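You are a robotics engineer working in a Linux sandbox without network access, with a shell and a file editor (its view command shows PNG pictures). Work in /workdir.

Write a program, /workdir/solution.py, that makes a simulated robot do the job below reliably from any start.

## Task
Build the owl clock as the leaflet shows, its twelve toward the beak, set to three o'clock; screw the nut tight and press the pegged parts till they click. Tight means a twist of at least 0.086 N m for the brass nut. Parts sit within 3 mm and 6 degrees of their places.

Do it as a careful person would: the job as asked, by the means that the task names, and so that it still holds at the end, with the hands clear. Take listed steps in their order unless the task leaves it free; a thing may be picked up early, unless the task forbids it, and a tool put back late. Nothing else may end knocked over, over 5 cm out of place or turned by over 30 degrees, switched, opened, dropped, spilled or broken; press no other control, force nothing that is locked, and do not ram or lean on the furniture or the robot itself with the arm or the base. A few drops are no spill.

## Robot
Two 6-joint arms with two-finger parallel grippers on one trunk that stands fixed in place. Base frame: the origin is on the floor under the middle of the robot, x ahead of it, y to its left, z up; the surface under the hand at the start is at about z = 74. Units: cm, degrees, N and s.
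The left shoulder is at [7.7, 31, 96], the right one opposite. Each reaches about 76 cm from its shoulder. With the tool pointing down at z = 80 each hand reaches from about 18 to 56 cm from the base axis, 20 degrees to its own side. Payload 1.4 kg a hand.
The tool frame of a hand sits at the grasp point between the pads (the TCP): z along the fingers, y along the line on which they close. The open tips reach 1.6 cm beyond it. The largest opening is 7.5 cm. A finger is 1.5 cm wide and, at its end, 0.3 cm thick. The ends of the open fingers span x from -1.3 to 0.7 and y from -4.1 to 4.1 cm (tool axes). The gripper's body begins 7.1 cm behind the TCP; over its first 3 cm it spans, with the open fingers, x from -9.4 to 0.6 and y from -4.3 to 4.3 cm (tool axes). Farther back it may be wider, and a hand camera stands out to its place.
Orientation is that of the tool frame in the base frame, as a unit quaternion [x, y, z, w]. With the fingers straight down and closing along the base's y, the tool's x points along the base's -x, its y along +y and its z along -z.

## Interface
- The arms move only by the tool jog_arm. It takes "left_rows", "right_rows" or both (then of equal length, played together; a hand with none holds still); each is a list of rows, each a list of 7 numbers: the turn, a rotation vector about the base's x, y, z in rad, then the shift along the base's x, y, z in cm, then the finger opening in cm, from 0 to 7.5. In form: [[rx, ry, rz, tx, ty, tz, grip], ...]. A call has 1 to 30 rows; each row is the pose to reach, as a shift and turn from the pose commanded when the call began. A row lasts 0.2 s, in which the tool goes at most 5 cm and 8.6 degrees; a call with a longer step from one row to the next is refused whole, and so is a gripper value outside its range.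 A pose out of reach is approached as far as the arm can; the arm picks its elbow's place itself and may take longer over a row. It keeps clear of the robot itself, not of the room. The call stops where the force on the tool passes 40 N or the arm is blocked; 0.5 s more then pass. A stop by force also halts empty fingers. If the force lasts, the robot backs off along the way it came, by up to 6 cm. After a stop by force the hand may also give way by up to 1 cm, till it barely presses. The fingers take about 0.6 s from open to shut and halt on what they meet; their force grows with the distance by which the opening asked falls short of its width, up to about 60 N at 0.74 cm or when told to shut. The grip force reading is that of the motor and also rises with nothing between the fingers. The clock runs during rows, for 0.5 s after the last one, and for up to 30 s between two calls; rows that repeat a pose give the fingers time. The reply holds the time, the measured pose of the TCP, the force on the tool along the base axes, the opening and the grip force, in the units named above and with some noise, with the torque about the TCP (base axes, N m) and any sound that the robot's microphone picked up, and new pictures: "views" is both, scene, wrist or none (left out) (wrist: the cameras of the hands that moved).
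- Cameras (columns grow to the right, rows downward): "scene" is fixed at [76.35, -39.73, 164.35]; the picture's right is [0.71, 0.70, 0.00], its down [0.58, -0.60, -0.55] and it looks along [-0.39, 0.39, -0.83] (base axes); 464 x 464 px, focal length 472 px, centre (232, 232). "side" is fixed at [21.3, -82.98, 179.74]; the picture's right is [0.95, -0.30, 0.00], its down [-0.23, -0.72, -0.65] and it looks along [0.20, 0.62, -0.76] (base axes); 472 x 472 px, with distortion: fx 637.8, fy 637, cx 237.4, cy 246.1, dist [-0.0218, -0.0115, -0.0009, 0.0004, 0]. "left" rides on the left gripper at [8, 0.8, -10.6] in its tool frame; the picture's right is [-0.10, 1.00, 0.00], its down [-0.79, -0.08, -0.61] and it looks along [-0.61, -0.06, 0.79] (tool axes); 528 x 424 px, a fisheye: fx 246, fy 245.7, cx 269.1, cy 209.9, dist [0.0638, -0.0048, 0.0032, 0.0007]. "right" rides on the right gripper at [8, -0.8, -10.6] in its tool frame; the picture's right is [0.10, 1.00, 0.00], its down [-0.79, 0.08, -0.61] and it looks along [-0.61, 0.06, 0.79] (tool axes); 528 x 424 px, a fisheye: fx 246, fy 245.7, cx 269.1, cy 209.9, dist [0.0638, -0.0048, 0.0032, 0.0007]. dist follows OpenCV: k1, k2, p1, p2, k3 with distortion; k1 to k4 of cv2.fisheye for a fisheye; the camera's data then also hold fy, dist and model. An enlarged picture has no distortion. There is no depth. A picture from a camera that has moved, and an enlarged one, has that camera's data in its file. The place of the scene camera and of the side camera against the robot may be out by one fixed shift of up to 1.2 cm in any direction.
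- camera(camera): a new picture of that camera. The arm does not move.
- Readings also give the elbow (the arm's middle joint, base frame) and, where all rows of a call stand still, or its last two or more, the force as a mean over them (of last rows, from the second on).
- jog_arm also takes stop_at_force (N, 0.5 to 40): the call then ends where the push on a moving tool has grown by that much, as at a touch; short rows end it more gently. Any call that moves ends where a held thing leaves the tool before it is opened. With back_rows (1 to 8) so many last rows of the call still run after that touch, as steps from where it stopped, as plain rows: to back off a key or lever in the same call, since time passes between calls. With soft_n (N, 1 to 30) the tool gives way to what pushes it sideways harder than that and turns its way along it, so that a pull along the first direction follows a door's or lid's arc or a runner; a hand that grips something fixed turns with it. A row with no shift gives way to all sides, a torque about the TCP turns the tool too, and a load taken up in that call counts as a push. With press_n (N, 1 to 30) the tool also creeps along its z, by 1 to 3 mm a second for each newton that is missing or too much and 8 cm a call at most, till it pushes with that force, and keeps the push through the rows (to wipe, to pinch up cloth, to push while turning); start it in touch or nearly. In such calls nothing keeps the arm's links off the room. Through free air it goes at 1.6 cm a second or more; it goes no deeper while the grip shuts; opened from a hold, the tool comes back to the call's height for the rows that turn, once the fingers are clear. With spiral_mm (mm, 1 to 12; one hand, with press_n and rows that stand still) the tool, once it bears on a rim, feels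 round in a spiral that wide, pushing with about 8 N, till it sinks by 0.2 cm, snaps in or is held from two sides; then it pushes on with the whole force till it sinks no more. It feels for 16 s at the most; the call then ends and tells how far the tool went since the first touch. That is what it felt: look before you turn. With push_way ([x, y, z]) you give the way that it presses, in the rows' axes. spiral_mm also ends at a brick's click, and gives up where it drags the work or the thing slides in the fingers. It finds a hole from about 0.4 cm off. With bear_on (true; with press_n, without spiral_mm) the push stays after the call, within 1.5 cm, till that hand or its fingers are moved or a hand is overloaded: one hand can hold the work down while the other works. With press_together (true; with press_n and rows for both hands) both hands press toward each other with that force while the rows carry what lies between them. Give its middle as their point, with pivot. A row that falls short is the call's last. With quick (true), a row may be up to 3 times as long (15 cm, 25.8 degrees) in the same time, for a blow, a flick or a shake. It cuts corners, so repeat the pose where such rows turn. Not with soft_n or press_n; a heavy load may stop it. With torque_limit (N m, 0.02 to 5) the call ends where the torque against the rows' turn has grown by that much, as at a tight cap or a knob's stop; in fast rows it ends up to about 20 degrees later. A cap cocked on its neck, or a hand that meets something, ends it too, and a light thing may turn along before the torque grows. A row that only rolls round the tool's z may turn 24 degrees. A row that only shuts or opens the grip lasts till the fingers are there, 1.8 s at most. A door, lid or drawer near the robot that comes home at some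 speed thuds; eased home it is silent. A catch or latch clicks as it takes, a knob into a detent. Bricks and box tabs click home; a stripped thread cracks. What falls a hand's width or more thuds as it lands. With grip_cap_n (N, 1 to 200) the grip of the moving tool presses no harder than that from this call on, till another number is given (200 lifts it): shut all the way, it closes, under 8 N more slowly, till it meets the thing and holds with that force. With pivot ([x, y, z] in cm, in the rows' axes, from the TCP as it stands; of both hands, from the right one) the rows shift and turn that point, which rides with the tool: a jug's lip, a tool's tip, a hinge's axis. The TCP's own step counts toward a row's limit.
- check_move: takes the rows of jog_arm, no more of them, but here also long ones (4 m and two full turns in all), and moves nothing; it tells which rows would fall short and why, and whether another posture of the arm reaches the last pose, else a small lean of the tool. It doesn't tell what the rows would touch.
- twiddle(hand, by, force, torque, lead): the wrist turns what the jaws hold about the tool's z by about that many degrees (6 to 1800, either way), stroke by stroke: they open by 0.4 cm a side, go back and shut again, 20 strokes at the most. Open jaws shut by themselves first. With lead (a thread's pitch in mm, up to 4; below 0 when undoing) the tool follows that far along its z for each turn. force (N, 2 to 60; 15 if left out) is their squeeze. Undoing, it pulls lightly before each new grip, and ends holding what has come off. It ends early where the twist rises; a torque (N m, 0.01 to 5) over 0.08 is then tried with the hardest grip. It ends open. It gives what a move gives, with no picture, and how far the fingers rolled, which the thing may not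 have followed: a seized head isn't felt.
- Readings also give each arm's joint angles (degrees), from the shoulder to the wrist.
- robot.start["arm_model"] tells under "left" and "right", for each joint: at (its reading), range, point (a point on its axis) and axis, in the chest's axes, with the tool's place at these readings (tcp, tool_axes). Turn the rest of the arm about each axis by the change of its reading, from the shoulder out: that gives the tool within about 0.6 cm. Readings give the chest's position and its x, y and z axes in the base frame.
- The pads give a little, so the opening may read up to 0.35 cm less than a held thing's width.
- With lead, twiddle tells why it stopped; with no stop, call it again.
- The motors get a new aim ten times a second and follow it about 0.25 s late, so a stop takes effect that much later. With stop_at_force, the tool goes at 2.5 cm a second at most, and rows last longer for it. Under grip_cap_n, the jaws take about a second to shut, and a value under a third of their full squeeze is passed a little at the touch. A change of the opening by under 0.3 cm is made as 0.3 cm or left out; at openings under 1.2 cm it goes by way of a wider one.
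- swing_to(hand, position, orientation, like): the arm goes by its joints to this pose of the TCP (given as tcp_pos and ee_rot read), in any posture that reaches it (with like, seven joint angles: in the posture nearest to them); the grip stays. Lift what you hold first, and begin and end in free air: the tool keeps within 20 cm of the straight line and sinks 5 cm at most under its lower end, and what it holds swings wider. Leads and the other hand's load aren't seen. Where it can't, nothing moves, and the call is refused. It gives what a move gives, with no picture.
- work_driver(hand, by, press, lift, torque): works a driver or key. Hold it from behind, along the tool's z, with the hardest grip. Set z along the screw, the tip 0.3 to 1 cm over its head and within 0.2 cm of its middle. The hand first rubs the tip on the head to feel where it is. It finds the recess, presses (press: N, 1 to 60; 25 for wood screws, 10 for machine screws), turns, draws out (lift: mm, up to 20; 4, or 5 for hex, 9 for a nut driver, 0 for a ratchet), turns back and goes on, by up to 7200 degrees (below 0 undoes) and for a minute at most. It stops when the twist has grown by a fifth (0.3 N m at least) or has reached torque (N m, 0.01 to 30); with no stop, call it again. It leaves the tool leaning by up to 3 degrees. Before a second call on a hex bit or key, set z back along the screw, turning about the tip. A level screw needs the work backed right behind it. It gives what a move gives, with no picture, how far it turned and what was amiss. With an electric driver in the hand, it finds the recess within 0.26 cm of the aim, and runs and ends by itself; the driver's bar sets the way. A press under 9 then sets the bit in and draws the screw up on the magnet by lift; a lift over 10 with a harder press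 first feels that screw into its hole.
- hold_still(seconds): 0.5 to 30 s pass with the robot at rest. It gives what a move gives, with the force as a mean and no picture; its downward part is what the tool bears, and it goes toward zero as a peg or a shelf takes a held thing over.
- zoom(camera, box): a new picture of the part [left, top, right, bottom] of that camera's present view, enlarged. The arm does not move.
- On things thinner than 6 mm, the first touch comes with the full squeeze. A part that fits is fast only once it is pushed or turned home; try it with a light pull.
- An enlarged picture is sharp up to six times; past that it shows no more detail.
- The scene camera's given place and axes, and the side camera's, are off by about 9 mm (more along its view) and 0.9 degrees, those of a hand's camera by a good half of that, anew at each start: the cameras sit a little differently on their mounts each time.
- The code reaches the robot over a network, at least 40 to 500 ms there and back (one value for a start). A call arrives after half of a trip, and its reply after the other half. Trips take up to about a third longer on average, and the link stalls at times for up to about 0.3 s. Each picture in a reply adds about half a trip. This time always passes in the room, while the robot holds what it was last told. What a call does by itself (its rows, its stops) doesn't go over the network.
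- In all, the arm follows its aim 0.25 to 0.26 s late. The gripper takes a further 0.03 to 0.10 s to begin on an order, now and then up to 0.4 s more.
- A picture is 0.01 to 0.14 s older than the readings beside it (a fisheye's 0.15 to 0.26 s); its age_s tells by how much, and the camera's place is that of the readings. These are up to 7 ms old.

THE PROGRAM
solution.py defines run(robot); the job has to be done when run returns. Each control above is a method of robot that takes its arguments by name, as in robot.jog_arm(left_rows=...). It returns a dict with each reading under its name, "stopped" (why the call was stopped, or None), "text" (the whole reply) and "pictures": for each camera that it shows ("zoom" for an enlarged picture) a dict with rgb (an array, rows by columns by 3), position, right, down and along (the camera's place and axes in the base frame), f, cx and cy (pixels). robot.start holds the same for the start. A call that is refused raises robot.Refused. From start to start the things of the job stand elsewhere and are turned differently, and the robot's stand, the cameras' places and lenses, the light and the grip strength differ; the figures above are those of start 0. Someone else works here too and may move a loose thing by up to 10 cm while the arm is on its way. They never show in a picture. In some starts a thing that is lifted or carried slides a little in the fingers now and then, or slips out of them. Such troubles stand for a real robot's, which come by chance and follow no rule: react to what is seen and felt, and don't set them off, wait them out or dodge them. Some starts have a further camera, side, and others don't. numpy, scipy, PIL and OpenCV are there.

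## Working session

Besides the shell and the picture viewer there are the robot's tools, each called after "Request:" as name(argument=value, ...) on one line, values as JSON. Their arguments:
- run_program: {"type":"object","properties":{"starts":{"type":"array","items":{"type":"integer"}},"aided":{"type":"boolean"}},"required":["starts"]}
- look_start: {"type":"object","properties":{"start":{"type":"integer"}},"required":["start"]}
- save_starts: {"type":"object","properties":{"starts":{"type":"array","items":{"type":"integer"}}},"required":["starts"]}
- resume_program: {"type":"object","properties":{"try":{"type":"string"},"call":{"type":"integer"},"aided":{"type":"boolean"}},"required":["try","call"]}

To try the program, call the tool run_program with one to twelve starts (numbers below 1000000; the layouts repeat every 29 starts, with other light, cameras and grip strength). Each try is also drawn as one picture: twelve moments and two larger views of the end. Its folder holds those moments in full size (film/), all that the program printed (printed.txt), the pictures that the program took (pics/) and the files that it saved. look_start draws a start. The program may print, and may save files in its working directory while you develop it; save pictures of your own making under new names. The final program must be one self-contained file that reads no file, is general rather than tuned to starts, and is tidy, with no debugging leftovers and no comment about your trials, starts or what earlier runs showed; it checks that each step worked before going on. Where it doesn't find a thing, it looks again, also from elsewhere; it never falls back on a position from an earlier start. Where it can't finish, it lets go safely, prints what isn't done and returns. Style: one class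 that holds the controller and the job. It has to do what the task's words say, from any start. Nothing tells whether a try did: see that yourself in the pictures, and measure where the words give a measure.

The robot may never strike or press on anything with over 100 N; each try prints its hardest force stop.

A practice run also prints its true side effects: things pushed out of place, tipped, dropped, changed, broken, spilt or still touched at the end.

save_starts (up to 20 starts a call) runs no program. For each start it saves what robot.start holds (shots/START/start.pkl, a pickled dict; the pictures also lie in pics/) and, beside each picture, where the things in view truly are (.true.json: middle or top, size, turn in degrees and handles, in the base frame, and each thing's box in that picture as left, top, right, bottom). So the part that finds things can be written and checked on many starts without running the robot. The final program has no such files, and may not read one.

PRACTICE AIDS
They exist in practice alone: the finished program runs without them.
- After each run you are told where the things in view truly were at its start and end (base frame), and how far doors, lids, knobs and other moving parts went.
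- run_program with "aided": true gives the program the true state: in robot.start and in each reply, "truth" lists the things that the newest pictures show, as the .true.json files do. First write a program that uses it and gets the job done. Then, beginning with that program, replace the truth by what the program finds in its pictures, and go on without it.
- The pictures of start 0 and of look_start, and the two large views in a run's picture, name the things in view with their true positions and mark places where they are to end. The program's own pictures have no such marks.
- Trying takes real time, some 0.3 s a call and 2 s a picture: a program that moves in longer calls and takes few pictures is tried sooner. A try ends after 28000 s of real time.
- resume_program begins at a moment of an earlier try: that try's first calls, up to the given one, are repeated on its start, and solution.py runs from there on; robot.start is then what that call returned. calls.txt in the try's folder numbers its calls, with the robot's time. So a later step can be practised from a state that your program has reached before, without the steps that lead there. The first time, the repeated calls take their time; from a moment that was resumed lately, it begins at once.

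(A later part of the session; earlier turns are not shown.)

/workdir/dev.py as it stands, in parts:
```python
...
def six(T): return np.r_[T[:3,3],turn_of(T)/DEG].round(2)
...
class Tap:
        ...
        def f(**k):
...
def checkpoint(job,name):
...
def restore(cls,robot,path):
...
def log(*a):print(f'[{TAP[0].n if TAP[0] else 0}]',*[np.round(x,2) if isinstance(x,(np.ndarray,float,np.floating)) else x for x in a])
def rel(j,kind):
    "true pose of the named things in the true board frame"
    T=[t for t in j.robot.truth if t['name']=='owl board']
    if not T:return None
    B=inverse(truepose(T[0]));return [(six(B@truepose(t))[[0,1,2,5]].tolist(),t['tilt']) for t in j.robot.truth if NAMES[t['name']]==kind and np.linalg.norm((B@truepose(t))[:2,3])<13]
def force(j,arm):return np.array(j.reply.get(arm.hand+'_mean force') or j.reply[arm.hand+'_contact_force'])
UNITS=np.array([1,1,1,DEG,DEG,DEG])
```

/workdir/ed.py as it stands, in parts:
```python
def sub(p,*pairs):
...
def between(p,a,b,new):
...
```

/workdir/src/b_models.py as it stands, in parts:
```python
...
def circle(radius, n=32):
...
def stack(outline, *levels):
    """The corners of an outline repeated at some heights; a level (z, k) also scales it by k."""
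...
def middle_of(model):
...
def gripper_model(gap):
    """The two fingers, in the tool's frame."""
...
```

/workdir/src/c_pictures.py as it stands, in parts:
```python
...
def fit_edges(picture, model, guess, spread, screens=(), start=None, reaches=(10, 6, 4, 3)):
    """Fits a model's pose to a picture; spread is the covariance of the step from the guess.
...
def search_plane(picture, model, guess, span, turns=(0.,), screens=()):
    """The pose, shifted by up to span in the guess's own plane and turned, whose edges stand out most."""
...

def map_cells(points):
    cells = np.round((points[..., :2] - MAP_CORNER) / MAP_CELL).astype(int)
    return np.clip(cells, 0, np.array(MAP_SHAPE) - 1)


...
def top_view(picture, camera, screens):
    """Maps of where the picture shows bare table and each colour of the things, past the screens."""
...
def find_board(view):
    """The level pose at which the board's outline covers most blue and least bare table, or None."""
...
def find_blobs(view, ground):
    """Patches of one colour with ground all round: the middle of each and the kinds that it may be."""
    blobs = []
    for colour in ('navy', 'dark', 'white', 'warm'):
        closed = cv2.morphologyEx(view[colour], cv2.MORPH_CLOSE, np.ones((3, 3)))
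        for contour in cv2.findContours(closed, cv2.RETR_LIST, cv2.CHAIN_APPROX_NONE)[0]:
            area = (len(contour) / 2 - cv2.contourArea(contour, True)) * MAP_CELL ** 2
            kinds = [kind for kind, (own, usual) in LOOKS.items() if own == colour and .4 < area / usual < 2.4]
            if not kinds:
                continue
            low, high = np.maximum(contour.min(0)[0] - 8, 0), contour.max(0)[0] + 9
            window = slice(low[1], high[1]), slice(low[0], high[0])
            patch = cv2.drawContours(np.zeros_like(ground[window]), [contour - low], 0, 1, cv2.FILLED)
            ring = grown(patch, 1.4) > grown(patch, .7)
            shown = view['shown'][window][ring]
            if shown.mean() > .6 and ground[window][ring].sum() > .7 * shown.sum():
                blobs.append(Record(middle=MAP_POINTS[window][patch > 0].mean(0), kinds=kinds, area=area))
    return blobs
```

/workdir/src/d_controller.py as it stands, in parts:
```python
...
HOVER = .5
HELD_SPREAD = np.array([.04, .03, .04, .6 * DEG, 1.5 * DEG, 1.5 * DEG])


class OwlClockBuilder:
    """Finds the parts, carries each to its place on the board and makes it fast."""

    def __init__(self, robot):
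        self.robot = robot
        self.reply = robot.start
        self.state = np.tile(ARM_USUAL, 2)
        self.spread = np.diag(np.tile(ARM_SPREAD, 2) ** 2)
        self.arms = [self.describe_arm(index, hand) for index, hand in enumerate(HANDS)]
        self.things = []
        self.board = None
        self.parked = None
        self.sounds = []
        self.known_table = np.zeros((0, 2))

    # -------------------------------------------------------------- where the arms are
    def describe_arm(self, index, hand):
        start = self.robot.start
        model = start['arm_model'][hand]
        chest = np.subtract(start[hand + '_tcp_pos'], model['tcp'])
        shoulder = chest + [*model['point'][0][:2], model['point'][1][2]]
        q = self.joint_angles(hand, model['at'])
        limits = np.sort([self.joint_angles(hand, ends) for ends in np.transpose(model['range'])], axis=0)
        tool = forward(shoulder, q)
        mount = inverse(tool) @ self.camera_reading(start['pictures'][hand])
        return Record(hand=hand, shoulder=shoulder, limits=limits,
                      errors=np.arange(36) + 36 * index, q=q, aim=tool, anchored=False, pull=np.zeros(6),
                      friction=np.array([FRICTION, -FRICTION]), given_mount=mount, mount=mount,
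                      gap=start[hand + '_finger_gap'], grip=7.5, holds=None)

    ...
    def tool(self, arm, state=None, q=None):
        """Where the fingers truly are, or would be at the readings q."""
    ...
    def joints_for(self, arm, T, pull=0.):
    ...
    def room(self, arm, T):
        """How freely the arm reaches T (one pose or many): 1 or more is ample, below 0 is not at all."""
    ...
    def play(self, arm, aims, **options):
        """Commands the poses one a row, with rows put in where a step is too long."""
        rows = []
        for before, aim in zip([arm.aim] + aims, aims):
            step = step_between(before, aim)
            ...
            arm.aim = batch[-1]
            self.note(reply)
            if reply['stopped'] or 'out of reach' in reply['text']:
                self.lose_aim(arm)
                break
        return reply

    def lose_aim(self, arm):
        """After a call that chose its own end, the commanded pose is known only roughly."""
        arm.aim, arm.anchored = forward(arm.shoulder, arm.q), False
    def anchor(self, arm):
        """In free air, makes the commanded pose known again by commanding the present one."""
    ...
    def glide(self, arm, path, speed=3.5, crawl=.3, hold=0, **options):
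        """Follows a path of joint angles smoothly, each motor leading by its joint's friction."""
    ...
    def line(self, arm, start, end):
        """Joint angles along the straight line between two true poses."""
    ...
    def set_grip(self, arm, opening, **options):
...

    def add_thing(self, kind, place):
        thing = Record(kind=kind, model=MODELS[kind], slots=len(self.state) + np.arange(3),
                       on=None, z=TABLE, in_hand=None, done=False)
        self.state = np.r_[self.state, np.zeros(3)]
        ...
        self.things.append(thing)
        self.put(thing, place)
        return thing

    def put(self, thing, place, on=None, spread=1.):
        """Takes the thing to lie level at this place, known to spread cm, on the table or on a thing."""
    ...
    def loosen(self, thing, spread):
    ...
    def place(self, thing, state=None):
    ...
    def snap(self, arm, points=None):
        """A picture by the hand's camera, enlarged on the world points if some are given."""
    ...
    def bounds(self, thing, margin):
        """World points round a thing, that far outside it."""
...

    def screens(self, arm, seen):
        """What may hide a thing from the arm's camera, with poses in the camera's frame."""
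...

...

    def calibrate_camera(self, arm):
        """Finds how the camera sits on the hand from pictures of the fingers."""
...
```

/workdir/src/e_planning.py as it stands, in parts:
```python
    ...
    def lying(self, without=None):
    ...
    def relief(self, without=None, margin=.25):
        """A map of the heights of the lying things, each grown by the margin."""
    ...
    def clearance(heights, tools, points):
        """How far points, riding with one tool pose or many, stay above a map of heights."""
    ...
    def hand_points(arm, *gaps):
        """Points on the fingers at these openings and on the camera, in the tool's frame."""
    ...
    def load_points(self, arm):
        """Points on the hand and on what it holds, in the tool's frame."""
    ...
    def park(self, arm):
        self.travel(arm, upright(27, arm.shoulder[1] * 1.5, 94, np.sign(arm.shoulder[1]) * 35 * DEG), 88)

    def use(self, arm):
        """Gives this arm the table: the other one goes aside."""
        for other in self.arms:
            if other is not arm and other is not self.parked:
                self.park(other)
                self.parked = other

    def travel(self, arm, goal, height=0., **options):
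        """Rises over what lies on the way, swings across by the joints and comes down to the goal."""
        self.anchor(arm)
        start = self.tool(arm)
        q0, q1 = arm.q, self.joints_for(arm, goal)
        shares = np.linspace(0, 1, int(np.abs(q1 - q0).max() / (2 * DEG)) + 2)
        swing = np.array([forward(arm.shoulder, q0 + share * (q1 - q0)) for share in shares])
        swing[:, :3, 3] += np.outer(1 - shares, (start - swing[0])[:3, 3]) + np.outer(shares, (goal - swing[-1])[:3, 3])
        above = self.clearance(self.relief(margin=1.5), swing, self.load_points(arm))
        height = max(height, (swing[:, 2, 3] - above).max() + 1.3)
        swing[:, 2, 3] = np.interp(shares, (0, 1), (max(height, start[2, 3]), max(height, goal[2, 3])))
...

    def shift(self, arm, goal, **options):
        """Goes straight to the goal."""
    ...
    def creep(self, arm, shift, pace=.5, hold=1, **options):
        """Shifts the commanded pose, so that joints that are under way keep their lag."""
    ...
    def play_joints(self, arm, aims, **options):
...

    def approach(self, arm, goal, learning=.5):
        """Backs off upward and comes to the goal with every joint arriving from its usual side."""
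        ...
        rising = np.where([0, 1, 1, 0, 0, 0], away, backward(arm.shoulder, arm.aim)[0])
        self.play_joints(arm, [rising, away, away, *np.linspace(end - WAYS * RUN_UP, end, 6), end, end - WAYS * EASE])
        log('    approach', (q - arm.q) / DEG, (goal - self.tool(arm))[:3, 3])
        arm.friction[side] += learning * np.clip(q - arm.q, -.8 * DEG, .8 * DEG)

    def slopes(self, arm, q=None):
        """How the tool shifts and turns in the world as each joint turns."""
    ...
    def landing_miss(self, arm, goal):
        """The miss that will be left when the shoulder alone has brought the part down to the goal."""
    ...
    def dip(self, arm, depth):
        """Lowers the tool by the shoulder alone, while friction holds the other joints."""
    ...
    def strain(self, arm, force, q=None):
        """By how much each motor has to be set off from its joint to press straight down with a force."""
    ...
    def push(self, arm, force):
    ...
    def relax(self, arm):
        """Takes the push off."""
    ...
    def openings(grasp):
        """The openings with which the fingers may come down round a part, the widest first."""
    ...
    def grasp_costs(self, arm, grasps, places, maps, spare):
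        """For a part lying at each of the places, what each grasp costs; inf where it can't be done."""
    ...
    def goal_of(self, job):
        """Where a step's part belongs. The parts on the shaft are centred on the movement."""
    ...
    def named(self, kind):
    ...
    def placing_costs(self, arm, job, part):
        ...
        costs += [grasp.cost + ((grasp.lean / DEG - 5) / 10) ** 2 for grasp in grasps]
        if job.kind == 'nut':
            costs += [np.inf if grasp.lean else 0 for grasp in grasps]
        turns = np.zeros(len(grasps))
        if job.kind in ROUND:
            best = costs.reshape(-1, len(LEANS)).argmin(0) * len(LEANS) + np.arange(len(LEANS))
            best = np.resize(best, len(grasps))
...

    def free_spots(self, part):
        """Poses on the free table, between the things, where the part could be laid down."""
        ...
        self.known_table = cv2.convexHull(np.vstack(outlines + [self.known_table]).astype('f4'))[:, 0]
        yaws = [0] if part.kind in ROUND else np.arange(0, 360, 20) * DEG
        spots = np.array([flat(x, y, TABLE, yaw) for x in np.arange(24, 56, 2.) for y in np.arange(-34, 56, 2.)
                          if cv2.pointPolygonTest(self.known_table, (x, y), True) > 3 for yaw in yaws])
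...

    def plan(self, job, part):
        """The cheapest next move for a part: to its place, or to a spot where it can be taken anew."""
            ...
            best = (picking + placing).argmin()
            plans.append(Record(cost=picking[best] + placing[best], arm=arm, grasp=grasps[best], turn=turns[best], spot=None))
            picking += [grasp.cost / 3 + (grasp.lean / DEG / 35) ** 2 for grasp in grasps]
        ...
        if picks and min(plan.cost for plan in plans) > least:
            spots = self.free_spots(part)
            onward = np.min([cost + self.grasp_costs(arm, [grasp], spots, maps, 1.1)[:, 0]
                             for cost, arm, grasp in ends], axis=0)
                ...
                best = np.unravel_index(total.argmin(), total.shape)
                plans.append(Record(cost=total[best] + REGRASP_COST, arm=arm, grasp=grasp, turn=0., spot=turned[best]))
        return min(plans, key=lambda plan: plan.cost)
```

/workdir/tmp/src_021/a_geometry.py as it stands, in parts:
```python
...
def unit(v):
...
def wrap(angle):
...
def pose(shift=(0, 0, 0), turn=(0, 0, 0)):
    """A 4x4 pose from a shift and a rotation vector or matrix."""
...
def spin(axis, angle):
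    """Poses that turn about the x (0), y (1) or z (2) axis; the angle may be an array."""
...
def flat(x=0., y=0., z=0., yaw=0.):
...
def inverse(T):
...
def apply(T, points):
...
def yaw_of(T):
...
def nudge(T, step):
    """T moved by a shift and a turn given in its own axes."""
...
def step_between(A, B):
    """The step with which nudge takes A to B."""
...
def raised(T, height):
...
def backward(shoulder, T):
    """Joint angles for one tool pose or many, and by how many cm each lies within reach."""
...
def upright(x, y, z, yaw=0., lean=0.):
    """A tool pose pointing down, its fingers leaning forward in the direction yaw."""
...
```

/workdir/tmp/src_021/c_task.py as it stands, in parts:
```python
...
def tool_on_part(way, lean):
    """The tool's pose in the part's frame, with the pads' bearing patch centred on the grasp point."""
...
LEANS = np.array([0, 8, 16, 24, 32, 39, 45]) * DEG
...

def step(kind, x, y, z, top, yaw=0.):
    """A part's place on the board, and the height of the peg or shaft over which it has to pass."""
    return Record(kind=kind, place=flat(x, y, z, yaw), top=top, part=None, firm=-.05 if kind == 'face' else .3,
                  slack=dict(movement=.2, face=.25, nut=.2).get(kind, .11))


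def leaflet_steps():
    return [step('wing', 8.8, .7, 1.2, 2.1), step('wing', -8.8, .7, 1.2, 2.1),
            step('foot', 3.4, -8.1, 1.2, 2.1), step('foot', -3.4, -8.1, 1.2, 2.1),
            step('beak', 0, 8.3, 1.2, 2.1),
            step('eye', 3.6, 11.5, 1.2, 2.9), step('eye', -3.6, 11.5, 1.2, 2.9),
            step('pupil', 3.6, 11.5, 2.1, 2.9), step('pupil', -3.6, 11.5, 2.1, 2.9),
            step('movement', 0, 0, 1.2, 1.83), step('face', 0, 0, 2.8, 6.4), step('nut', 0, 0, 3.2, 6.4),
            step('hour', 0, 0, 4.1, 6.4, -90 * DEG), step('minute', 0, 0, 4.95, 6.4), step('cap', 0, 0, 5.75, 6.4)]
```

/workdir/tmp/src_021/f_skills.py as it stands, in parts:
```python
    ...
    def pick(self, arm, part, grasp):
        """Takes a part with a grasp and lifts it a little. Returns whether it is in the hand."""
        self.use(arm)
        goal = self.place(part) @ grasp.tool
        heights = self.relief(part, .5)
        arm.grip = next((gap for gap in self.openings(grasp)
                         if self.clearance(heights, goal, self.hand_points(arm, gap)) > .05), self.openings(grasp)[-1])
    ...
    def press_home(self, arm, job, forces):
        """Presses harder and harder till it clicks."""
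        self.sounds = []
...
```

```bash
cd /workdir && python3 - <<'EOF'
from ed import *
between('src/c_pictures.py','LOOKS = ','def map_cells','''# Each part's colour, and the area in square cm that it takes up in a slanting view.
LOOKS = dict(wing=('navy', 27), foot=('warm', 12), beak=('warm', 8.5), eye=('white', 20), pupil=('dark', 6.2),
             movement=('dark', 33), face=('warm', 135), nut=('warm', 5.4), hour=('dark', 5.2), minute=('warm', 6.4),
             cap=('warm', 2.2))


''')
sub('src/c_pictures.py',('.4 < area / usual < 2.4','.55 < area / usual < 1.7'))

# ---- task
between('src/c_task.py','def step(',None,'''def step(kind, x, y, z, top, yaw=0.):
    """A part's place on the board, the height of the peg or shaft over which it has to pass, how
    far off it may land, and whether it clicks home."""
    return Record(kind=kind, place=flat(x, y, z, yaw), top=top, part=None, clicks=kind not in ('eye', 'face', 'nut'),
                  slack=dict(movement=.2, face=.25, nut=.2, minute=.09, cap=.09).get(kind, .11))


def leaflet_steps():
    return [step('wing', 8.8, .7, 1.2, 2.1), step('wing', -8.8, .7, 1.2, 2.1),
            step('foot', 3.4, -8.1, 1.2, 2.1), step('foot', -3.4, -8.1, 1.2, 2.1),
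            step('beak', 0, 8.3, 1.2, 2.1),
            step('eye', 3.6, 11.5, 1.2, 2.9), step('eye', -3.6, 11.5, 1.2, 2.9),
            step('pupil', 3.6, 11.5, 2.1, 2.9), step('pupil', -3.6, 11.5, 2.1, 2.9),
            step('movement', 0, 0, 1.2, 1.83), step('face', 0, 0, 2.8, 6.4), step('nut', 0, 0, 3.2, 6.4),
            step('hour', 0, 0, 4.1, 6.4, -90 * DEG), step('minute', 0, 0, 4.95, 6.4), step('cap', 0, 0, 5.8, 6.4)]


# For a press from above: the height of a part's top, and the opening that straddles its peg or shaft.
TOPS = dict(wing=(.9, 1.2), foot=(.9, 1.), beak=(1.2, 0.), eye=(.9, 2.), pupil=(1.37, 0.), movement=(1.6, 2.4),
            hour=(.8, .8), minute=(.8, .7), cap=(1.1, 0.))
''')

# ---- controller
sub('src/d_controller.py',
("HELD_SPREAD = np.array([.04, .03, .04, .6 * DEG, 1.5 * DEG, 1.5 * DEG])\n",
"""HELD_SPREAD = np.array([.04, .03, .04, .6 * DEG, 1.5 * DEG, 1.5 * DEG])
SLID_SPREAD = np.array([.3, .06, .3, 1.5 * DEG, 8 * DEG, 3 * DEG])
OFFSETS = np.array(list(itertools.product(np.linspace(-.36, .36, 25), repeat=2)))
CARRY_GRIP, FIRM_GRIP = 30, 55
"""),
("""        self.parked = None
""","""        self.steps = leaflet_steps()
        self.parked = None
"""),
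("""            self.note(reply)
            if reply['stopped'] or 'out of reach' in reply['text']:
                self.lose_aim(arm)
                break
        return reply
""","""            self.note(reply)
            if reply['stopped'] or 'out of reach' in reply['text']:
                self.lose_aim(arm)
                break
        if arm.holds and arm.gap < arm.holds.width - .35:
            raise InterruptedError(f'the {arm.holds.kind} has left the fingers')
        return reply
"""),
("on=None, z=TABLE, in_hand=None, done=False)","on=None, z=TABLE, taken=None, in_hand=None, width=0., done=False)"),
("def add_thing(self, kind, place):","def add_thing(self, kind, place, on=None):"),
("        self.put(thing, place)\n","        self.put(thing, place, on)\n"))
between('src/d_controller.py','    def screens(','    def calibrate_camera','''    def hand_screens(self, arm):
        """The hand and what it holds, with poses in its camera's frame."""
        hand = inverse(arm.mount)
        held = [(arm.holds.model, hand @ arm.holds.in_hand, .12)] if arm.holds else []
        return [(gripper_model(arm.gap), hand, .1), (GRIPPER_BODY, hand, .3)] + held

    def screens(self, arm, seen):
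        """What may hide a thing from the arm's camera, with poses in the camera's frame."""
        back = inverse(self.camera(arm))
        near = [thing for thing in self.lying(seen) if thing is not self.board
                and np.linalg.norm((self.place(thing) - self.place(seen))[:2, 3]) < 25]
        return (self.hand_screens(arm)[:2 if seen is arm.holds else 3]
                + [(thing.model, back @ self.place(thing), .4 if thing.kind == 'face' and not seen.on else .12)
                   for thing in near])

    @staticmethod
    def fit_floor(thing, T):
        """The covariance that the faults of a model leave in a fit at T, however sharp the picture."""
        large = thing.kind == 'board'
        depth = np.r_[inverse(T)[:3, 3], 0, 0, 0] * (.001 if large else .006)
        return np.outer(depth, depth) + np.diag(np.r_[[.012] * 3, [(.06 if large else .6) * DEG] * 3] ** 2)

    def measure(self, arm, picture, thing, span=0., near=None):
        """Fits a lying thing in a picture and, if the fit is good, updates the filter with it.

        The thing is sought up to span from where it is thought to be, or from the pose near.
        """
        guess = inverse(self.camera(arm)) @ self.place(thing)
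        slots, below = arm.errors, thing
        while below:
            slots, below = np.r_[slots, below.slots], below.on
        slope = np.zeros((6, len(self.state)))
        for slot in slots:
            state = self.state.copy()
            state[slot] += 1e-4
            slope[:, slot] = step_between(guess, inverse(self.camera(arm, state)) @ self.place(thing, state)) / 1e-4
        large, floor, screens = thing.kind == 'board', self.fit_floor(thing, guess), self.screens(arm, thing)
        start = guess if near is None else inverse(self.camera(arm)) @ near
        if span:
            turns = [0.] if thing.kind in ROUND else np.arange(-2, 3) * (1.5 if large else 6) * DEG
            start = search_plane(picture, thing.model, start, span, turns, screens)
        leeway = .3 + span + np.linalg.norm((start - guess)[:3, 3])
        loose = slope @ self.spread @ slope.T + floor
        loose += np.diag([leeway, leeway, .02, .001, .001, 1e-3 if thing.kind in ROUND else .1 + leeway / 8]) ** 2
        reaches = (16, 10, 6, 4, 3) if np.sqrt(loose[2, 2]) > .3 or not (large or span) else (10, 6, 4, 3)
        fit = fit_edges(picture, thing.model, guess, loose, screens, start, reaches)
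        if fit.score < .5 or fit.count < (60 if large else 14):
            return None
        for _ in range(2):
            expected = slope @ self.spread @ slope.T + floor
            weights = np.linalg.inv(expected)
            narrowed = np.linalg.inv(fit.information + weights)
            step = narrowed @ fit.evidence
            fit.surprise = step @ weights @ step + (step - fit.step) @ fit.information @ (step - fit.step)
            if fit.surprise < 30:
                break
            log('  surprise', thing.kind, fit.surprise, fit.step / UNITS)
            self.loosen(thing, leeway)
        else:
            return None
        gain = self.spread @ slope.T @ weights
        self.state += gain @ step
        self.spread -= gain @ (expected - narrowed) @ gain.T
        self.spread = (self.spread + self.spread.T) / 2
        return fit

    def measure_held(self, arm, picture):
        """Fits the held part in a picture: as it was taken, or else as it has slid since."""
        part = arm.holds
        guess = inverse(arm.mount) @ part.taken
        to_part = np.kron(np.eye(2), part.taken[:3, :3].T)
        floor, screens = self.fit_floor(part, guess), self.screens(arm, part)
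        for spread in (HELD_SPREAD, SLID_SPREAD):
            freedom = to_part @ np.diag(spread ** 2) @ to_part.T + floor / 2
            if part.kind in ROUND:
                freedom[5] = freedom[:, 5] = [0, 0, 0, 0, 0, 1e-8]
            starts = [part.in_hand] if spread is HELD_SPREAD else [
                pose((x, 0, z), (0, tilt * DEG, 0)) @ part.taken
                for x in (-.4, 0, .4) for z in (0, .4) for tilt in (-10, 0, 10)]
            fit = max((fit_edges(picture, part.model, guess, freedom + floor, screens, inverse(arm.mount) @ start,
                                 (16, 10, 6, 4, 3)) for start in starts), key=lambda fit: fit.score)
            if fit.score < .5 or fit.count < 14:
                continue
            weights = np.linalg.inv(freedom + floor)
            if fit.step @ weights @ fit.step < 25:
                part.in_hand = nudge(part.taken, freedom @ weights @ fit.step)
                if spread is SLID_SPREAD:
                    log('SLID', part.kind, step_between(inverse(part.taken), inverse(part.in_hand)) / UNITS, fit.score)
                    part.taken = part.in_hand
                return fit
        return None

''')

# ---- planning
sub('src/e_planning.py',
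("""        above = self.clearance(self.relief(margin=1.5), swing, self.load_points(arm))
""","""        heights = self.relief(margin=1.5)
        if np.linalg.norm((goal - start)[:2, 3]) > 6:
            heights = np.maximum(heights, TABLE + (2.9 if arm.holds else 6.4))
        above = self.clearance(heights, swing, self.load_points(arm))
"""),
("""        self.anchor(arm)
        start = self.tool(arm)
""","""        self.use(arm)
        self.anchor(arm)
        start = self.tool(arm)
"""),
("""        self.travel(arm, upright(27, arm.shoulder[1] * 1.5, 94, np.sign(arm.shoulder[1]) * 35 * DEG), 88)
""","""        self.working = arm
        self.travel(arm, upright(27, arm.shoulder[1] * 1.5, 94, np.sign(arm.shoulder[1]) * 35 * DEG), 88)
"""),
("""        for other in self.arms:
            if other is not arm and other is not self.parked:
                self.park(other)
                self.parked = other
""","""        if self.working is not arm:
            self.park(self.working)
            self.working = arm
"""),
("""        if job.kind == 'nut':
            costs += [np.inf if grasp.lean else 0 for grasp in grasps]
""","""        if job.kind == 'nut':
            strokes = self.plan_strokes(self.goal_of(job))
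            costs += [abs(wrap(self.heading(self.goal_of(job) @ grasp.tool) - strokes.start + .3))
                      if strokes.arm is arm and strokes.lean == grasp.lean else np.inf for grasp in grasps]
"""),
("""        self.play_joints(arm, [rising""","""        arm.approaches += 1
        self.play_joints(arm, [rising"""),
("def approach(self, arm, goal, learning=.5):","def approach(self, arm, goal):"),
("arm.friction[side] += learning * np.clip(q - arm.q, -.8 * DEG, .8 * DEG)","arm.friction[side] += np.clip(q - arm.q, -.8 * DEG, .8 * DEG) / min(8, .7 + arm.approaches)"),
("""        self.anchor(arm)
        start = self.tool(arm)
""","""        self.anchor(arm)
        arm.approaches = 0
        start = self.tool(arm)
"""),
("        log('    approach', (q - arm.q) / DEG, (goal - self.tool(arm))[:3, 3])\n","        note('approach', (q - arm.q) / DEG, (goal - self.tool(arm))[:3, 3])\n"),
("arm=arm, grasp=grasps[best], turn=turns[best], spot=None))","arm=arm, part=part, grasp=grasps[best],\n                                turn=turns[best], spot=None))"),
("arm=arm, grasp=grasp, turn=0., spot=turned[best]))","arm=arm, part=part, grasp=grasp,\n                                    turn=0., spot=turned[best]))"))
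sub('src/d_controller.py',("        self.parked = None\n","        self.working = self.arms[0]\n"),("grip=7.5, holds=None)","grip=7.5, holds=None, approaches=0)"))
sub('src/e_planning.py',("        self.working = arm\n        self.travel(arm, upright(27","        self.travel(arm, upright(27"))
EOF
cat > src/f_finding.py <<'EOF'

    # -------------------------------------------------------------- finding the things

    def viewpoint(self, arm, target, back, height, turn=0., lean=8 * DEG):
        """The pose at a height that stands back from a target, or as near to that as the arm gets."""
        away = target[:2] - arm.shoulder[:2]
        heading = np.arctan2(away[1], away[0]) + turn
        for distance in np.arange(max(np.linalg.norm(away) - back, 25), 24, -1.):
            T = upright(*(arm.shoulder[:2] + distance * unit(away)), height, heading, lean)
            if self.room(arm, T) > .3:
                break
        return T

    def overviews(self, arm):
        """Poses from which the arm's half of the table shows: its middle, near, far and far middle part."""
        side = np.sign(arm.shoulder[1])
        return [upright(x, 10 + side * y, z, -side * yaw * DEG, lean * DEG)
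                for x, y, z, yaw, lean in ((33, 10, 99, 20, 22), (27, 32, 99, 0, 20), (47, 32, 97, 0, 28), (46, 12, 96, 20, 26))]

    def look_at(self, arm, thing, span=0.):
        return self.measure(arm, self.snap(arm, self.bounds(thing, 1 + span)), thing, span)

    def look_at_board(self, arm):
        """Measures the board from where the hand is, also where it has been moved."""
        picture = self.snap(arm)
        fit = self.board and self.measure(arm, picture, self.board)
        if fit and fit.score > .62:
            return fit
        found = find_board(top_view(picture, self.camera(arm), self.hand_screens(arm)))
        if found is None:
            return fit
        if self.board is None:
            self.board = self.add_thing('board', found)
            self.loosen(self.board, 4)
        log('  board sought', fit and fit.score, six(inverse(self.place(self.board)) @ found))
        return self.measure(arm, picture, self.board, 1.4, found) or fit

    def seek_board(self, arm):
        """Looks for the board from higher and higher up."""
        views = [self.viewpoint(arm, self.place(self.board)[:3, 3], 6, 91, 0, 16 * DEG)] if self.board else []
        for view in views + self.overviews(arm):
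            self.travel(arm, view, hold=1)
            if self.look_at_board(arm):
                return
        raise RuntimeError('the owl board is not to be seen')

    def calibrate_arm(self, arm):
        """Learns the arm's errors by looking at the board in postures like those of the work."""
        for back, z, turn, lean in ((4, 90, 0, 12), (2, 85, -50, 0), (2, 85, 50, 0), (4, 86, 0, 28),
                                    (4, 84, 95, 0), (4, 84, -95, 0), (8, 81, 10, 8)):
            middle = apply(self.place(self.board), [0, 4, 0])
            self.travel(arm, self.viewpoint(arm, middle, back, z, turn * DEG, lean * DEG), hold=1)
            if not self.look_at_board(arm):
                self.seek_board(arm)

    def missing(self, kind):
        return sum(job.kind == kind for job in self.steps) > len(self.named(kind))

    def forget(self, part):
        self.things = [thing for thing in self.things if thing is not part]

    def scan(self, arm):
        """Looks over the table from where the hand is and takes in the parts that are missing."""
        picture = self.snap(arm)
        self.measure(arm, picture, self.board, 1.)
        back = inverse(self.camera(arm))
        known = [(thing.model[4 * (thing is self.board):], back @ self.place(thing), 0) for thing in self.lying()]
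        view = top_view(picture, self.camera(arm), self.hand_screens(arm) + known)
        blobs = find_blobs(view, view['bare'] | view['blue'])
        eye = self.camera(arm)[:3, 3]
        for blob in sorted(blobs, key=lambda blob: np.linalg.norm(blob.middle - eye)):
            if np.linalg.norm(blob.middle - eye) < 56 and any(map(self.missing, blob.kinds)):
                self.identify(arm, blob)

    def identify(self, arm, blob):
        """Takes an enlarged picture of a blob and adds the part whose model fits it best."""
        picture = self.snap(arm, blob.middle + stack(circle(np.sqrt(blob.area) * .7 + 2), 0))
        camera = self.camera(arm)
        spot, on = blob.middle + (camera[:3, 3] - blob.middle) * 1.2 / (camera[2, 3] - blob.middle[2]), self.board
        local = apply(inverse(self.place(on)), spot)
        if not any((plate.planes @ [*local[:2], .6, 1]).max() < 0 for plate in on.model[:4]):
            spot, on = blob.middle, None
        fits = {}
        for kind in blob.kinds:
            model = MODELS[kind]
            guess = inverse(camera) @ flat(*(spot[:2] - middle_of(model)), spot[2] - .5)
            turns = [0.] if kind in ROUND else np.arange(0, 360, 8) * DEG
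            start = search_plane(picture, model, guess, 1.4, turns, self.hand_screens(arm))
            spread = np.diag([.5, .5, .2, .01, .01, 1e-3 if kind in ROUND else .15]) ** 2
            fits[kind] = fit_edges(picture, model, start, spread, self.hand_screens(arm))
        kind = max(fits, key=lambda kind: fits[kind].score)
        found = camera @ fits[kind].pose
        log('blob', blob.middle[:2], round(blob.area, 1), {k: round(float(f.score), 2) for k, f in fits.items()}, six(found))
        if (fits[kind].score > .6 and self.missing(kind)
                and all(np.linalg.norm((self.place(other) - found)[:2, 3]) > 2.3 for other in self.named(kind))):
            part = self.add_thing(kind, flat(*found[:2, 3], spot[2] - .5, yaw_of(found)), on)
            if not self.measure(arm, picture, part, .4):
                self.forget(part)

    def survey(self):
        """Calibrates each arm and camera, and finds the board and the parts."""
        for arm in self.arms[::-1]:
            views = self.overviews(arm)
            self.travel(arm, views[0], 90, hold=1)
            self.calibrate_camera(arm)
            if not self.look_at_board(arm):
                self.seek_board(arm)
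            self.calibrate_arm(arm)
            for view in views[1:3]:
                self.travel(arm, view, hold=1)
                self.scan(arm)
        for kind in LOOKS:
            self.seek(kind)

    def seek(self, kind, near=None):
        """Looks for the missing parts of a kind: round the place near if given, then everywhere."""
        views = []
        if near is not None:
            views = [(self.working, self.viewpoint(self.working, near, back, z, turn * DEG, lean * DEG))
                     for back, z, turn, lean in ((6, 92, 0, 12), (14, 94, 25, 24), (0, 90, -30, 16))]
        for arm in sorted(self.arms, key=lambda arm: arm is not self.working):
            views += [(arm, view) for view in self.overviews(arm)[::-1]]
        for arm, view in views + [(arm, flat(2, 5, -4) @ view @ spin(2, 15 * DEG)) for arm, view in views[:-9:-1]]:
            if not self.missing(kind):
                return
            arm.grip = 7.5
            self.travel(arm, view, hold=1)
            self.scan(arm)
        if self.missing(kind):
            raise RuntimeError(f'no {kind} is to be seen')
EOF
git status 2>/dev/null | head -1; rm src/f_skills.py
cat >> dev.py <<'EOF'
def note(*a):
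    with open('notes.txt','a') as f:print(f'[{TAP[0].n if TAP[0] else 0}]',*[np.round(x,2) if isinstance(x,(np.ndarray,float,np.floating)) else x for x in a],file=f)
EOF
```

```text
(no output)
```

```bash
cd /workdir && cat > src/g_handling.py <<'EOF'

    # -------------------------------------------------------------- taking and laying down

    def lose(self, part, reason):
        self.lost_at = self.place(part)[:3, 3]
        self.forget(part)
        raise InterruptedError(f'the {part.kind} {reason}')

    def come_over(self, arm, part, tool, above):
        """Brings the tool a little above a pose that is given in a part's frame, correcting by sight."""
        planned = self.place(part)
        self.travel(arm, raised(planned @ tool, 5), hold=1)
        if part.on:
            self.look_at_board(arm)
        if not self.look_at(arm, part, 1.8):
            self.lose(part, 'is not where it was')
        change = step_between(planned, self.place(part))
        if np.linalg.norm(change[:2]) > 1.2 or abs(change[5]) > 12 * DEG:
            raise InterruptedError(f'the {part.kind} lies a little elsewhere')
        for _ in range(4):
            self.approach(arm, raised(self.place(part) @ tool, above))
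            if not (self.look_at(arm, part) or self.look_at(arm, part, 1.)):
                self.lose(part, 'has gone from under the hand')
            if np.linalg.norm((self.place(part) @ tool - self.tool(arm))[:2, 3]) < .22:
                break

    def come_down(self, arm, goal):
        for _ in range(3):
            if (goal - self.tool(arm))[2, 3] < -.07:
                self.shift(arm, goal, speed=.5, hold=1)

    def rise(self, arm, height):
        self.shift(arm, raised(self.tool(arm), height), hold=1)

    def hold(self, arm, part):
        part.taken = part.in_hand = inverse(self.tool(arm)) @ self.place(part)
        part.width, arm.holds = arm.gap, part

    def take(self, arm, part, grasp):
        """Shuts the fingers on a part with a grasp."""
        goal, heights = self.place(part) @ grasp.tool, self.relief(part, .5)
        arm.grip = next((gap for gap in self.openings(grasp)
                         if self.clearance(heights, goal, self.hand_points(arm, gap)) > .05), self.openings(grasp)[-1])
        self.come_over(arm, part, grasp.tool, grasp.high - grasp.low + .6)
        self.come_down(arm, self.place(part) @ grasp.tool)
        at = six(inverse(self.place(part) @ grasp.tool) @ self.tool(arm))
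        opening = arm.grip
        self.set_grip(arm, 0, grip_cap_n=CARRY_GRIP)
        self.loosen(part, .3)
        log('gripped at', at, 'gap', arm.gap, grasp.width)
        if not -.5 < arm.gap - grasp.width < .3:
            self.set_grip(arm, opening)
            raise InterruptedError(f'the fingers have missed the {part.kind}')
        self.look_at(arm, part, .6)
        self.hold(arm, part)

    def look_at_held(self, arm, picture=None):
        fit = self.measure_held(arm, picture or self.snap(arm, self.bounds(arm.holds, 1)))
        if not fit:
            raise InterruptedError(f'the {arm.holds.kind} has slid in the fingers')
        return fit

    def pick(self, arm, part, grasp):
        self.take(arm, part, grasp)
        self.rise(arm, 1.8)
        fit = self.look_at_held(arm)
        log('lifted', six(grasp.tool @ part.taken), six(grasp.tool @ part.in_hand), fit.score)

    def let_go(self, arm, on=None, spare=1.):
        part = arm.holds
        place = self.place(part)
        arm.holds = None
        self.put(part, place, on, .3)
        self.set_grip(arm, arm.gap + spare)

    def lay_down(self, arm, spot):
        part = arm.holds
        self.travel(arm, raised(spot @ inverse(part.in_hand), 2.5), hold=1)
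        self.measure_held(arm, self.snap(arm, self.bounds(part, 1)))
        self.approach(arm, raised(spot @ inverse(part.in_hand), .8))
        self.creep(arm, [0, 0, TABLE - self.place(part)[2, 3] - .2])
        self.let_go(arm)
        part.z = TABLE
        self.rise(arm, 3)
        if not self.look_at(arm, part, 1.2):
            self.lose(part, 'is not where it was laid down')

    def put_aside(self, arm):
        """Lays the held part on the nearest free spot that the hand reaches."""
        part = arm.holds
        grasp = Record(tool=inverse(part.in_hand), width=part.width)
        spots = self.free_spots(part, np.arange(0, 360, 20) * DEG)
        maps = [self.relief(part, margin) for margin in (.3, .9)]
        costs = self.grasp_costs(arm, [grasp], spots, maps, 1.1)[:, 0]
        costs += np.linalg.norm((spots - self.place(part))[:, :2, 3], axis=1) / 15
        self.lay_down(arm, spots[costs.argmin()])

    def drag(self, arm, part, touch, spot):
        """Draws a part that no grasp reaches along the table, with the shut fingertips on its top."""
        arm.grip = 0.
        self.come_over(arm, part, touch.tool, .9)
        self.dip(arm, (self.tool(arm) - self.place(part) @ touch.tool)[2, 3] + .4)
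        path = self.line(arm, self.tool(arm), spot @ touch.tool)
        self.glide(arm, [q + self.strain(arm, 2, q) for q in path], speed=1., hold=1)
        start = self.place(part)
        self.put(part, self.tool(arm) @ inverse(touch.tool))
        part.z = TABLE
        log('dragged', six(start), six(self.place(part)), force(self, arm))
        self.rise(arm, 4)
        self.lose(part, 'has been drawn nearer')

    def recover(self):
        """After a setback, gets the working hand empty and clear of the table."""
        arm = self.working
        part = arm.holds
        if part and arm.gap < part.width - .35:
            self.lost_at, arm.holds = self.place(part)[:3, 3], None
            self.forget(part)
        if self.tool(arm)[2, 3] < TABLE + 9:
            self.rise(arm, TABLE + 10 - self.tool(arm)[2, 3] if arm.holds else 4)
        if arm.holds:
            self.put_aside(arm)

    # -------------------------------------------------------------- fitting a part

    def look_at_work(self, arm, job):
        """Measures the board, the held part and the shaft, if the part is to go on it."""
        part, before = arm.holds, self.goal_of(job)
        if not self.look_at_board(arm):
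            self.rise(arm, 3)
            self.seek_board(arm)
            return False
        goal = self.goal_of(job)
        picture = self.snap(arm, np.vstack([self.bounds(part, 1), apply(goal, stack(circle(2.5), 0))]))
        fits = [self.look_at_held(arm, picture),
                self.measure(arm, picture, self.named('movement')[0] if job.top > 6 else self.board)]
        note('look', [fit and round(float(fit.score), 2) for fit in fits], six(inverse(part.taken) @ part.in_hand))
        return np.linalg.norm((goal - before)[:2, 3]) < 1

    def mouth(self, job, turn):
        """The part's pose where it just meets its peg or shaft."""
        return raised(self.goal_of(job) @ flat(yaw=turn), job.top - job.place[2, 3])

    def come_over_peg(self, arm, job, turn):
        """Carries the held part to 2 cm above its peg."""
        for _ in range(4):
            part = arm.holds
            seated = self.goal_of(job) @ flat(yaw=turn) @ inverse(part.in_hand)
            if min(self.room(arm, seated), self.room(arm, raised(seated, job.top - job.place[2, 3] + 2))) < -.08:
                break
            self.travel(arm, raised(self.mouth(job, turn), 2) @ inverse(part.in_hand), hold=1)
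            if self.look_at_work(arm, job):
                tips = apply(inverse(part.in_hand), self.hand_points(arm, arm.gap))[:, 2].min()
                if tips > -.03:
                    return
                break
        raise InterruptedError(f'the {job.kind} cannot be put in as it is held')

    def thread_on(self, arm, job, turn):
        """Lowers the held part over its peg or shaft. Each miss tells where the peg is not."""
        def catches(offsets):
            distances = np.linalg.norm(OFFSETS - offsets[..., None, :], axis=-1)
            return 1 / (1 + (distances / job.slack) ** 6)

        self.come_over_peg(arm, job, turn)
        along = flat(yaw=self.heading(self.tool(arm)))[:2, :2]
        belief = (1 + ((OFFSETS @ along / [.075, .055]) ** 2).sum(1) / 4) ** -3
        for attempt in range(12):
            chances = catches(OFFSETS) @ belief
            for count in range(12):
                arc = self.slopes(arm)[:3, 1]
                hover = arc * HOVER / arc[2] + [*OFFSETS[chances.argmax()], 0]
                self.approach(arm, pose(hover) @ self.mouth(job, turn) @ inverse(arm.holds.in_hand))
                if count == 0 and not self.look_at_work(arm, job):
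                    self.come_over_peg(arm, job, turn)
                    continue
                landing = -self.landing_miss(arm, self.mouth(job, turn))[:2]
                if catches(landing) @ belief > chances.max() * (.85 - .05 * count):
                    break
            self.dip(arm, .7 - self.miss(arm, self.mouth(job, turn))[2])
            depth = self.miss(arm, self.mouth(job, turn))[2]
            if depth < .24:
                self.push(arm, 4)
            log('dip', job.kind, attempt, count, landing @ along, depth, self.miss(arm, self.mouth(job, turn))[2])
            if self.miss(arm, self.mouth(job, turn))[2] > .24 or self.clicked():
                return
            belief = belief * (1 - .85 * catches(landing))
        raise InterruptedError(f'the {job.kind} does not find its peg')

    def height_over_seat(self, arm, job):
        return -self.miss(arm, self.goal_of(job))[2]

    def slide_down(self, arm, job):
        """Slides a part that is on its peg down till it is near its seat or held up."""
        for attempt in range(2 if job.clicks else 6):
            if self.clicked() or self.height_over_seat(arm, job) < dict(nut=.95, face=.3, eye=.2).get(job.kind, .5):
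                break
            beyond = min(.5, .3 * attempt + (-.05 if job.kind == 'face' else .3))
            self.shift(arm, pose(self.miss(arm, self.goal_of(job))[:3] - [0, 0, beyond]) @ self.tool(arm), speed=.4, hold=1)
            log('slid', self.miss(arm, self.goal_of(job))[:3])

    def clicked(self):
        return any('snap' in sound or 'click' in sound for sound in self.sounds)

    def press_home(self, arm, forces):
        """Presses harder and harder till it clicks."""
        for newtons in forces:
            if self.clicked():
                break
            reply = self.push(arm, newtons)
            log('push', newtons, force(self, arm), self.tool(arm)[2, 3])
            if reply['stopped']:
                break
        self.relax(arm)

    def press_from_above(self, job):
        """Presses a part that sits on its peg with the fingertips."""
        part, (top, gap) = job.part, TOPS[job.kind]
        touches = touch_table(0, 0, top, gap)
        maps = [self.relief(part, margin) for margin in (.1, .4)] if job.top < 6 else []
        costs = [self.grasp_costs(arm, touches, self.place(part)[None], maps, 0)[0]
                 + [(touch.lean / DEG / 12) ** 2 for touch in touches] for arm in self.arms]
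        index, best = np.unravel_index(np.argmin(costs), np.shape(costs))
        arm, touch = self.arms[index], touches[best]
        arm.grip = gap
        self.travel(arm, raised(self.place(part) @ touch.tool, 3), hold=1)
        if not self.look_at_board(arm):
            self.seek_board(arm)
            self.travel(arm, raised(self.place(part) @ touch.tool, 3), hold=1)
        for _ in range(8):
            self.approach(arm, raised(self.place(part) @ touch.tool, .6))
            miss, arc = (self.place(part) @ touch.tool - self.tool(arm))[:3, 3], self.slopes(arm)[:3, 1]
            if np.linalg.norm(miss - arc * miss[2] / arc[2]) < .15:
                break
        self.dip(arm, 1.)
        self.press_home(arm, (6, 12, 17, 22, 26, 30, 34) if job.clicks else (4, 8))
        self.rise(arm, 3)

    def check_seat(self, arm, job):
        """Looks at a part on its peg. Returns how high above its seat it sits and how far it is turned."""
        part = job.part
        if not self.look_at_board(arm):
            self.seek_board(arm)
        picture = self.snap(arm, self.bounds(part, 1.5))
        if job.top > 6:
            self.measure(arm, picture, self.named('movement')[0])
        goal = self.goal_of(job)
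        seat = flat(*goal[:2, 3], self.place(part)[2, 3], yaw_of(self.place(part)))
        spread = np.diag([.035, .035, .3, .01, .01, 1e-3 if part.kind in ROUND else .1]) ** 2
        guess, screens = inverse(self.camera(arm)) @ seat, self.screens(arm, part)
        turns = [0.] if part.kind in ROUND else np.arange(-8, 9) * 4 * DEG
        fit = max((fit_edges(picture, part.model, guess, spread, screens, start, (16, 10, 6, 4, 3))
                   for start in (guess, search_plane(picture, part.model, guess, .5, turns, screens))),
                  key=lambda fit: fit.score)
        log('seat', job.kind, fit.score, fit.step / UNITS, part.z - job.place[2, 3], rel(self, job.kind))
        if fit.score < .5 or fit.count < 14 or np.linalg.norm(fit.step[:2]) > .25:
            return None
        found = nudge(seat, fit.step)
        self.put(part, flat(*found[:3, 3], yaw_of(found)), self.board, .05)
        return Record(height=(found - goal)[2, 3], turn=0. if part.kind in ROUND else wrap(yaw_of(found) - yaw_of(goal)))

    # -------------------------------------------------------------- the nut

    @staticmethod
    def heading(tool):
        return np.arctan2(-tool[0, 1], tool[1, 1])

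    def plan_strokes(self, place):
        """The arm, the lean and the two headings between which the nut can be turned farthest."""
        plans = []
        for arm, lean in itertools.product(self.arms, LEANS):
            headings = np.arctan2(*(place[:3, 3] - arm.shoulder)[1::-1]) + np.arange(110, -111, -5) * DEG
            tool = tool_on_part(Record(x=0, y=0, heading=0, low=.22, high=.6), lean)
            tools = pose(place[:3, 3]) @ spin(2, headings) @ tool
            free = np.minimum(self.room(arm, tools), self.room(arm, raised(tools, 2.5))) > .2
            runs = [[heading for _, heading in run]
                    for fits, run in itertools.groupby(zip(free, headings), lambda pair: pair[0]) if fits]
            longest = max(runs, key=len, default=[0.])
            plans.append(Record(arm=arm, lean=lean, tool=tool, start=longest[0], end=longest[-1]))
        return max(plans, key=lambda plan: plan.start - plan.end - 3 * plan.lean)

    def swing_round(self, arm, tool, centre, angle):
        """The joints' path that turns a tool pose by an angle about the vertical through a centre."""
        return [self.joints_for(arm, pose(centre) @ flat(yaw=turn) @ pose(-centre) @ tool)
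                for turn in np.linspace(0, angle, int(abs(angle) / (6 * DEG)) + 2)]

    def turn_held(self, arm, angle, force, **options):
        """Turns the held part about its own axis while pressing it down. Returns how far it went."""
        before = self.tool(arm)
        path = self.swing_round(arm, before, self.place(arm.holds)[:3, 3], angle)
        self.glide(arm, [q + self.strain(arm, force, q) for q in path], hold=1, **options)
        return wrap(self.heading(self.tool(arm)) - self.heading(before) - angle / 2) + angle / 2

    def retake_nut(self, job, strokes, grip):
        """Turns the open hand back above the nut, looks at it and takes it anew."""
        def goal():
            return flat(*self.goal_of(job)[:2, 3], self.place(nut)[2, 3], strokes.start) @ strokes.tool

        arm, nut = strokes.arm, job.part
        above = raised(self.tool(arm), 1.8)
        if not arm.anchored:
            self.shift(arm, above)
            self.anchor(arm)
        back = (strokes.start - self.heading(above) + 1) % (2 * np.pi) - 1
        self.glide(arm, self.swing_round(arm, above, self.place(nut)[:3, 3], back))
        self.approach(arm, raised(goal(), 1.2))
        expected = nut.z
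        seat = self.check_seat(arm, job)
        nut.z = max(job.place[2, 3], expected + (.4 * (nut.z - expected) if seat else 0))
        self.come_down(arm, goal())
        log('retake', nut.z, six(inverse(goal()) @ self.tool(arm)))
        self.set_grip(arm, 0, grip_cap_n=grip)
        self.put(nut, flat(*self.goal_of(job)[:2, 3], self.place(nut)[2, 3]), self.board, .05)
        self.hold(arm, nut)
EOF
python3 - <<'EOF'
from ed import *
sub('src/c_task.py',("def step(kind",'''def touch_table(x, y, z, gap):
    """Ways to set the fingertips on a point of a part."""
    ways = [Record(x=x, y=y, heading=heading * DEG, width=gap, low=z, high=z) for heading in range(0, 360, 15)]
    return [Record(**vars(way), lean=lean, tool=tool_on_part(way, lean)) for way in ways for lean in LEANS]


def step(kind'''))
sub('src/e_planning.py',("def free_spots(self, part):","def free_spots(self, part, yaws):"),
("        yaws = [0] if part.kind in ROUND else np.arange(0, 360, 20) * DEG\n",""),
("spots = self.free_spots(part)\n","spots = self.free_spots(part, [0] if part.kind in ROUND else np.arange(0, 360, 20) * DEG)\n"))
sub('src/d_controller.py',("        self.sounds = []\n","        self.sounds = []\n        self.lost_at = None\n"))
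sub('dev.py',("    T=[t for t in j.robot.truth if","    T=[t for t in j.robot.truth or [] if"))
EOF
cat > solution.py <<'EOF'
import sys
sys.path.insert(0,'/workdir')
from exp import *
def run(robot):
    j=restore(OwlClockBuilder,robot,'/workdir/runs/018_start0/step9.pkl');j.steps=leaflet_steps();M=j.named('movement')[0];j.working=j.arms[0]
    for a in j.arms:a.approaches=0
    T=lambda:log('   truth',rel(j,'nut'),rel(j,'face'),rel(j,'movement'),[t['yaw'] for t in j.robot.truth if t['name']=='owl board'])
    job=j.steps[9];job.part=M;j.sounds=[];j.press_from_above(job);log(j.check_seat(j.working,job));M.z=1.2
    for n,job in list(enumerate(j.steps))[10:12]:
        part=job.part=j.named(job.kind)[0];p=j.plan(job,part);arm=p.arm;log('plan',p.arm.hand,p.grasp.lean,p.spot);j.pick(arm,part,p.grasp);j.sounds=[]
        j.thread_on(arm,job,p.turn);j.slide_down(arm,job)
        if job.kind=='nut':
            nut=part;S=j.plan_strokes(j.goal_of(job));log(S.start/DEG,S.end/DEG,S.lean)
            for k in range(16):
                a=-((j.heading(j.tool(arm))-S.end)%(2*np.pi));z=3.8 if k==0 else nut.z
                d=j.turn_held(arm,a,3 if k<2 else 1.5,speed=3,torque_limit=.1);r=j.reply
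                log('turned',a/DEG,d/DEG,force(j,arm),r[arm.hand+'_ft_torque'],six(inverse(j.place(j.board))@j.place(nut)))
                if r['stopped']:j.snap(arm,j.bounds(nut,1));T()
                j.relax(arm);j.let_go(arm,j.board,spare=2.);nut.z=max(3.2,z+d/(2*np.pi)*.1)
                j.retake_nut(job,S,25);T()
                if r['stopped'] and k>7:break
            checkpoint(j,'seated')
            j.set_grip(arm,0,grip_cap_n=55)
            for k in range(22):
                d=j.turn_held(arm,-6*DEG,2,speed=1);r=j.reply;j.snap(arm,j.bounds(nut,1))
                log('step',d/DEG,force(j,arm),r[arm.hand+'_ft_torque'],(backward(arm.shoulder,arm.aim)[0]-arm.q)[5]/DEG,rel(j,'nut'),rel(j,'face'))
            j.relax(arm)
        j.let_go(arm,j.board);part.done=True;M.model=SHAFT_ABOVE_FACE;j.loosen(M,.15)
        j.rise(arm,3);log(j.check_seat(arm,job));part.z=job.place[2,3];checkpoint(j,f'step{n}')
EOF
python3 -c "import dev"
```

```text
(no output)
```

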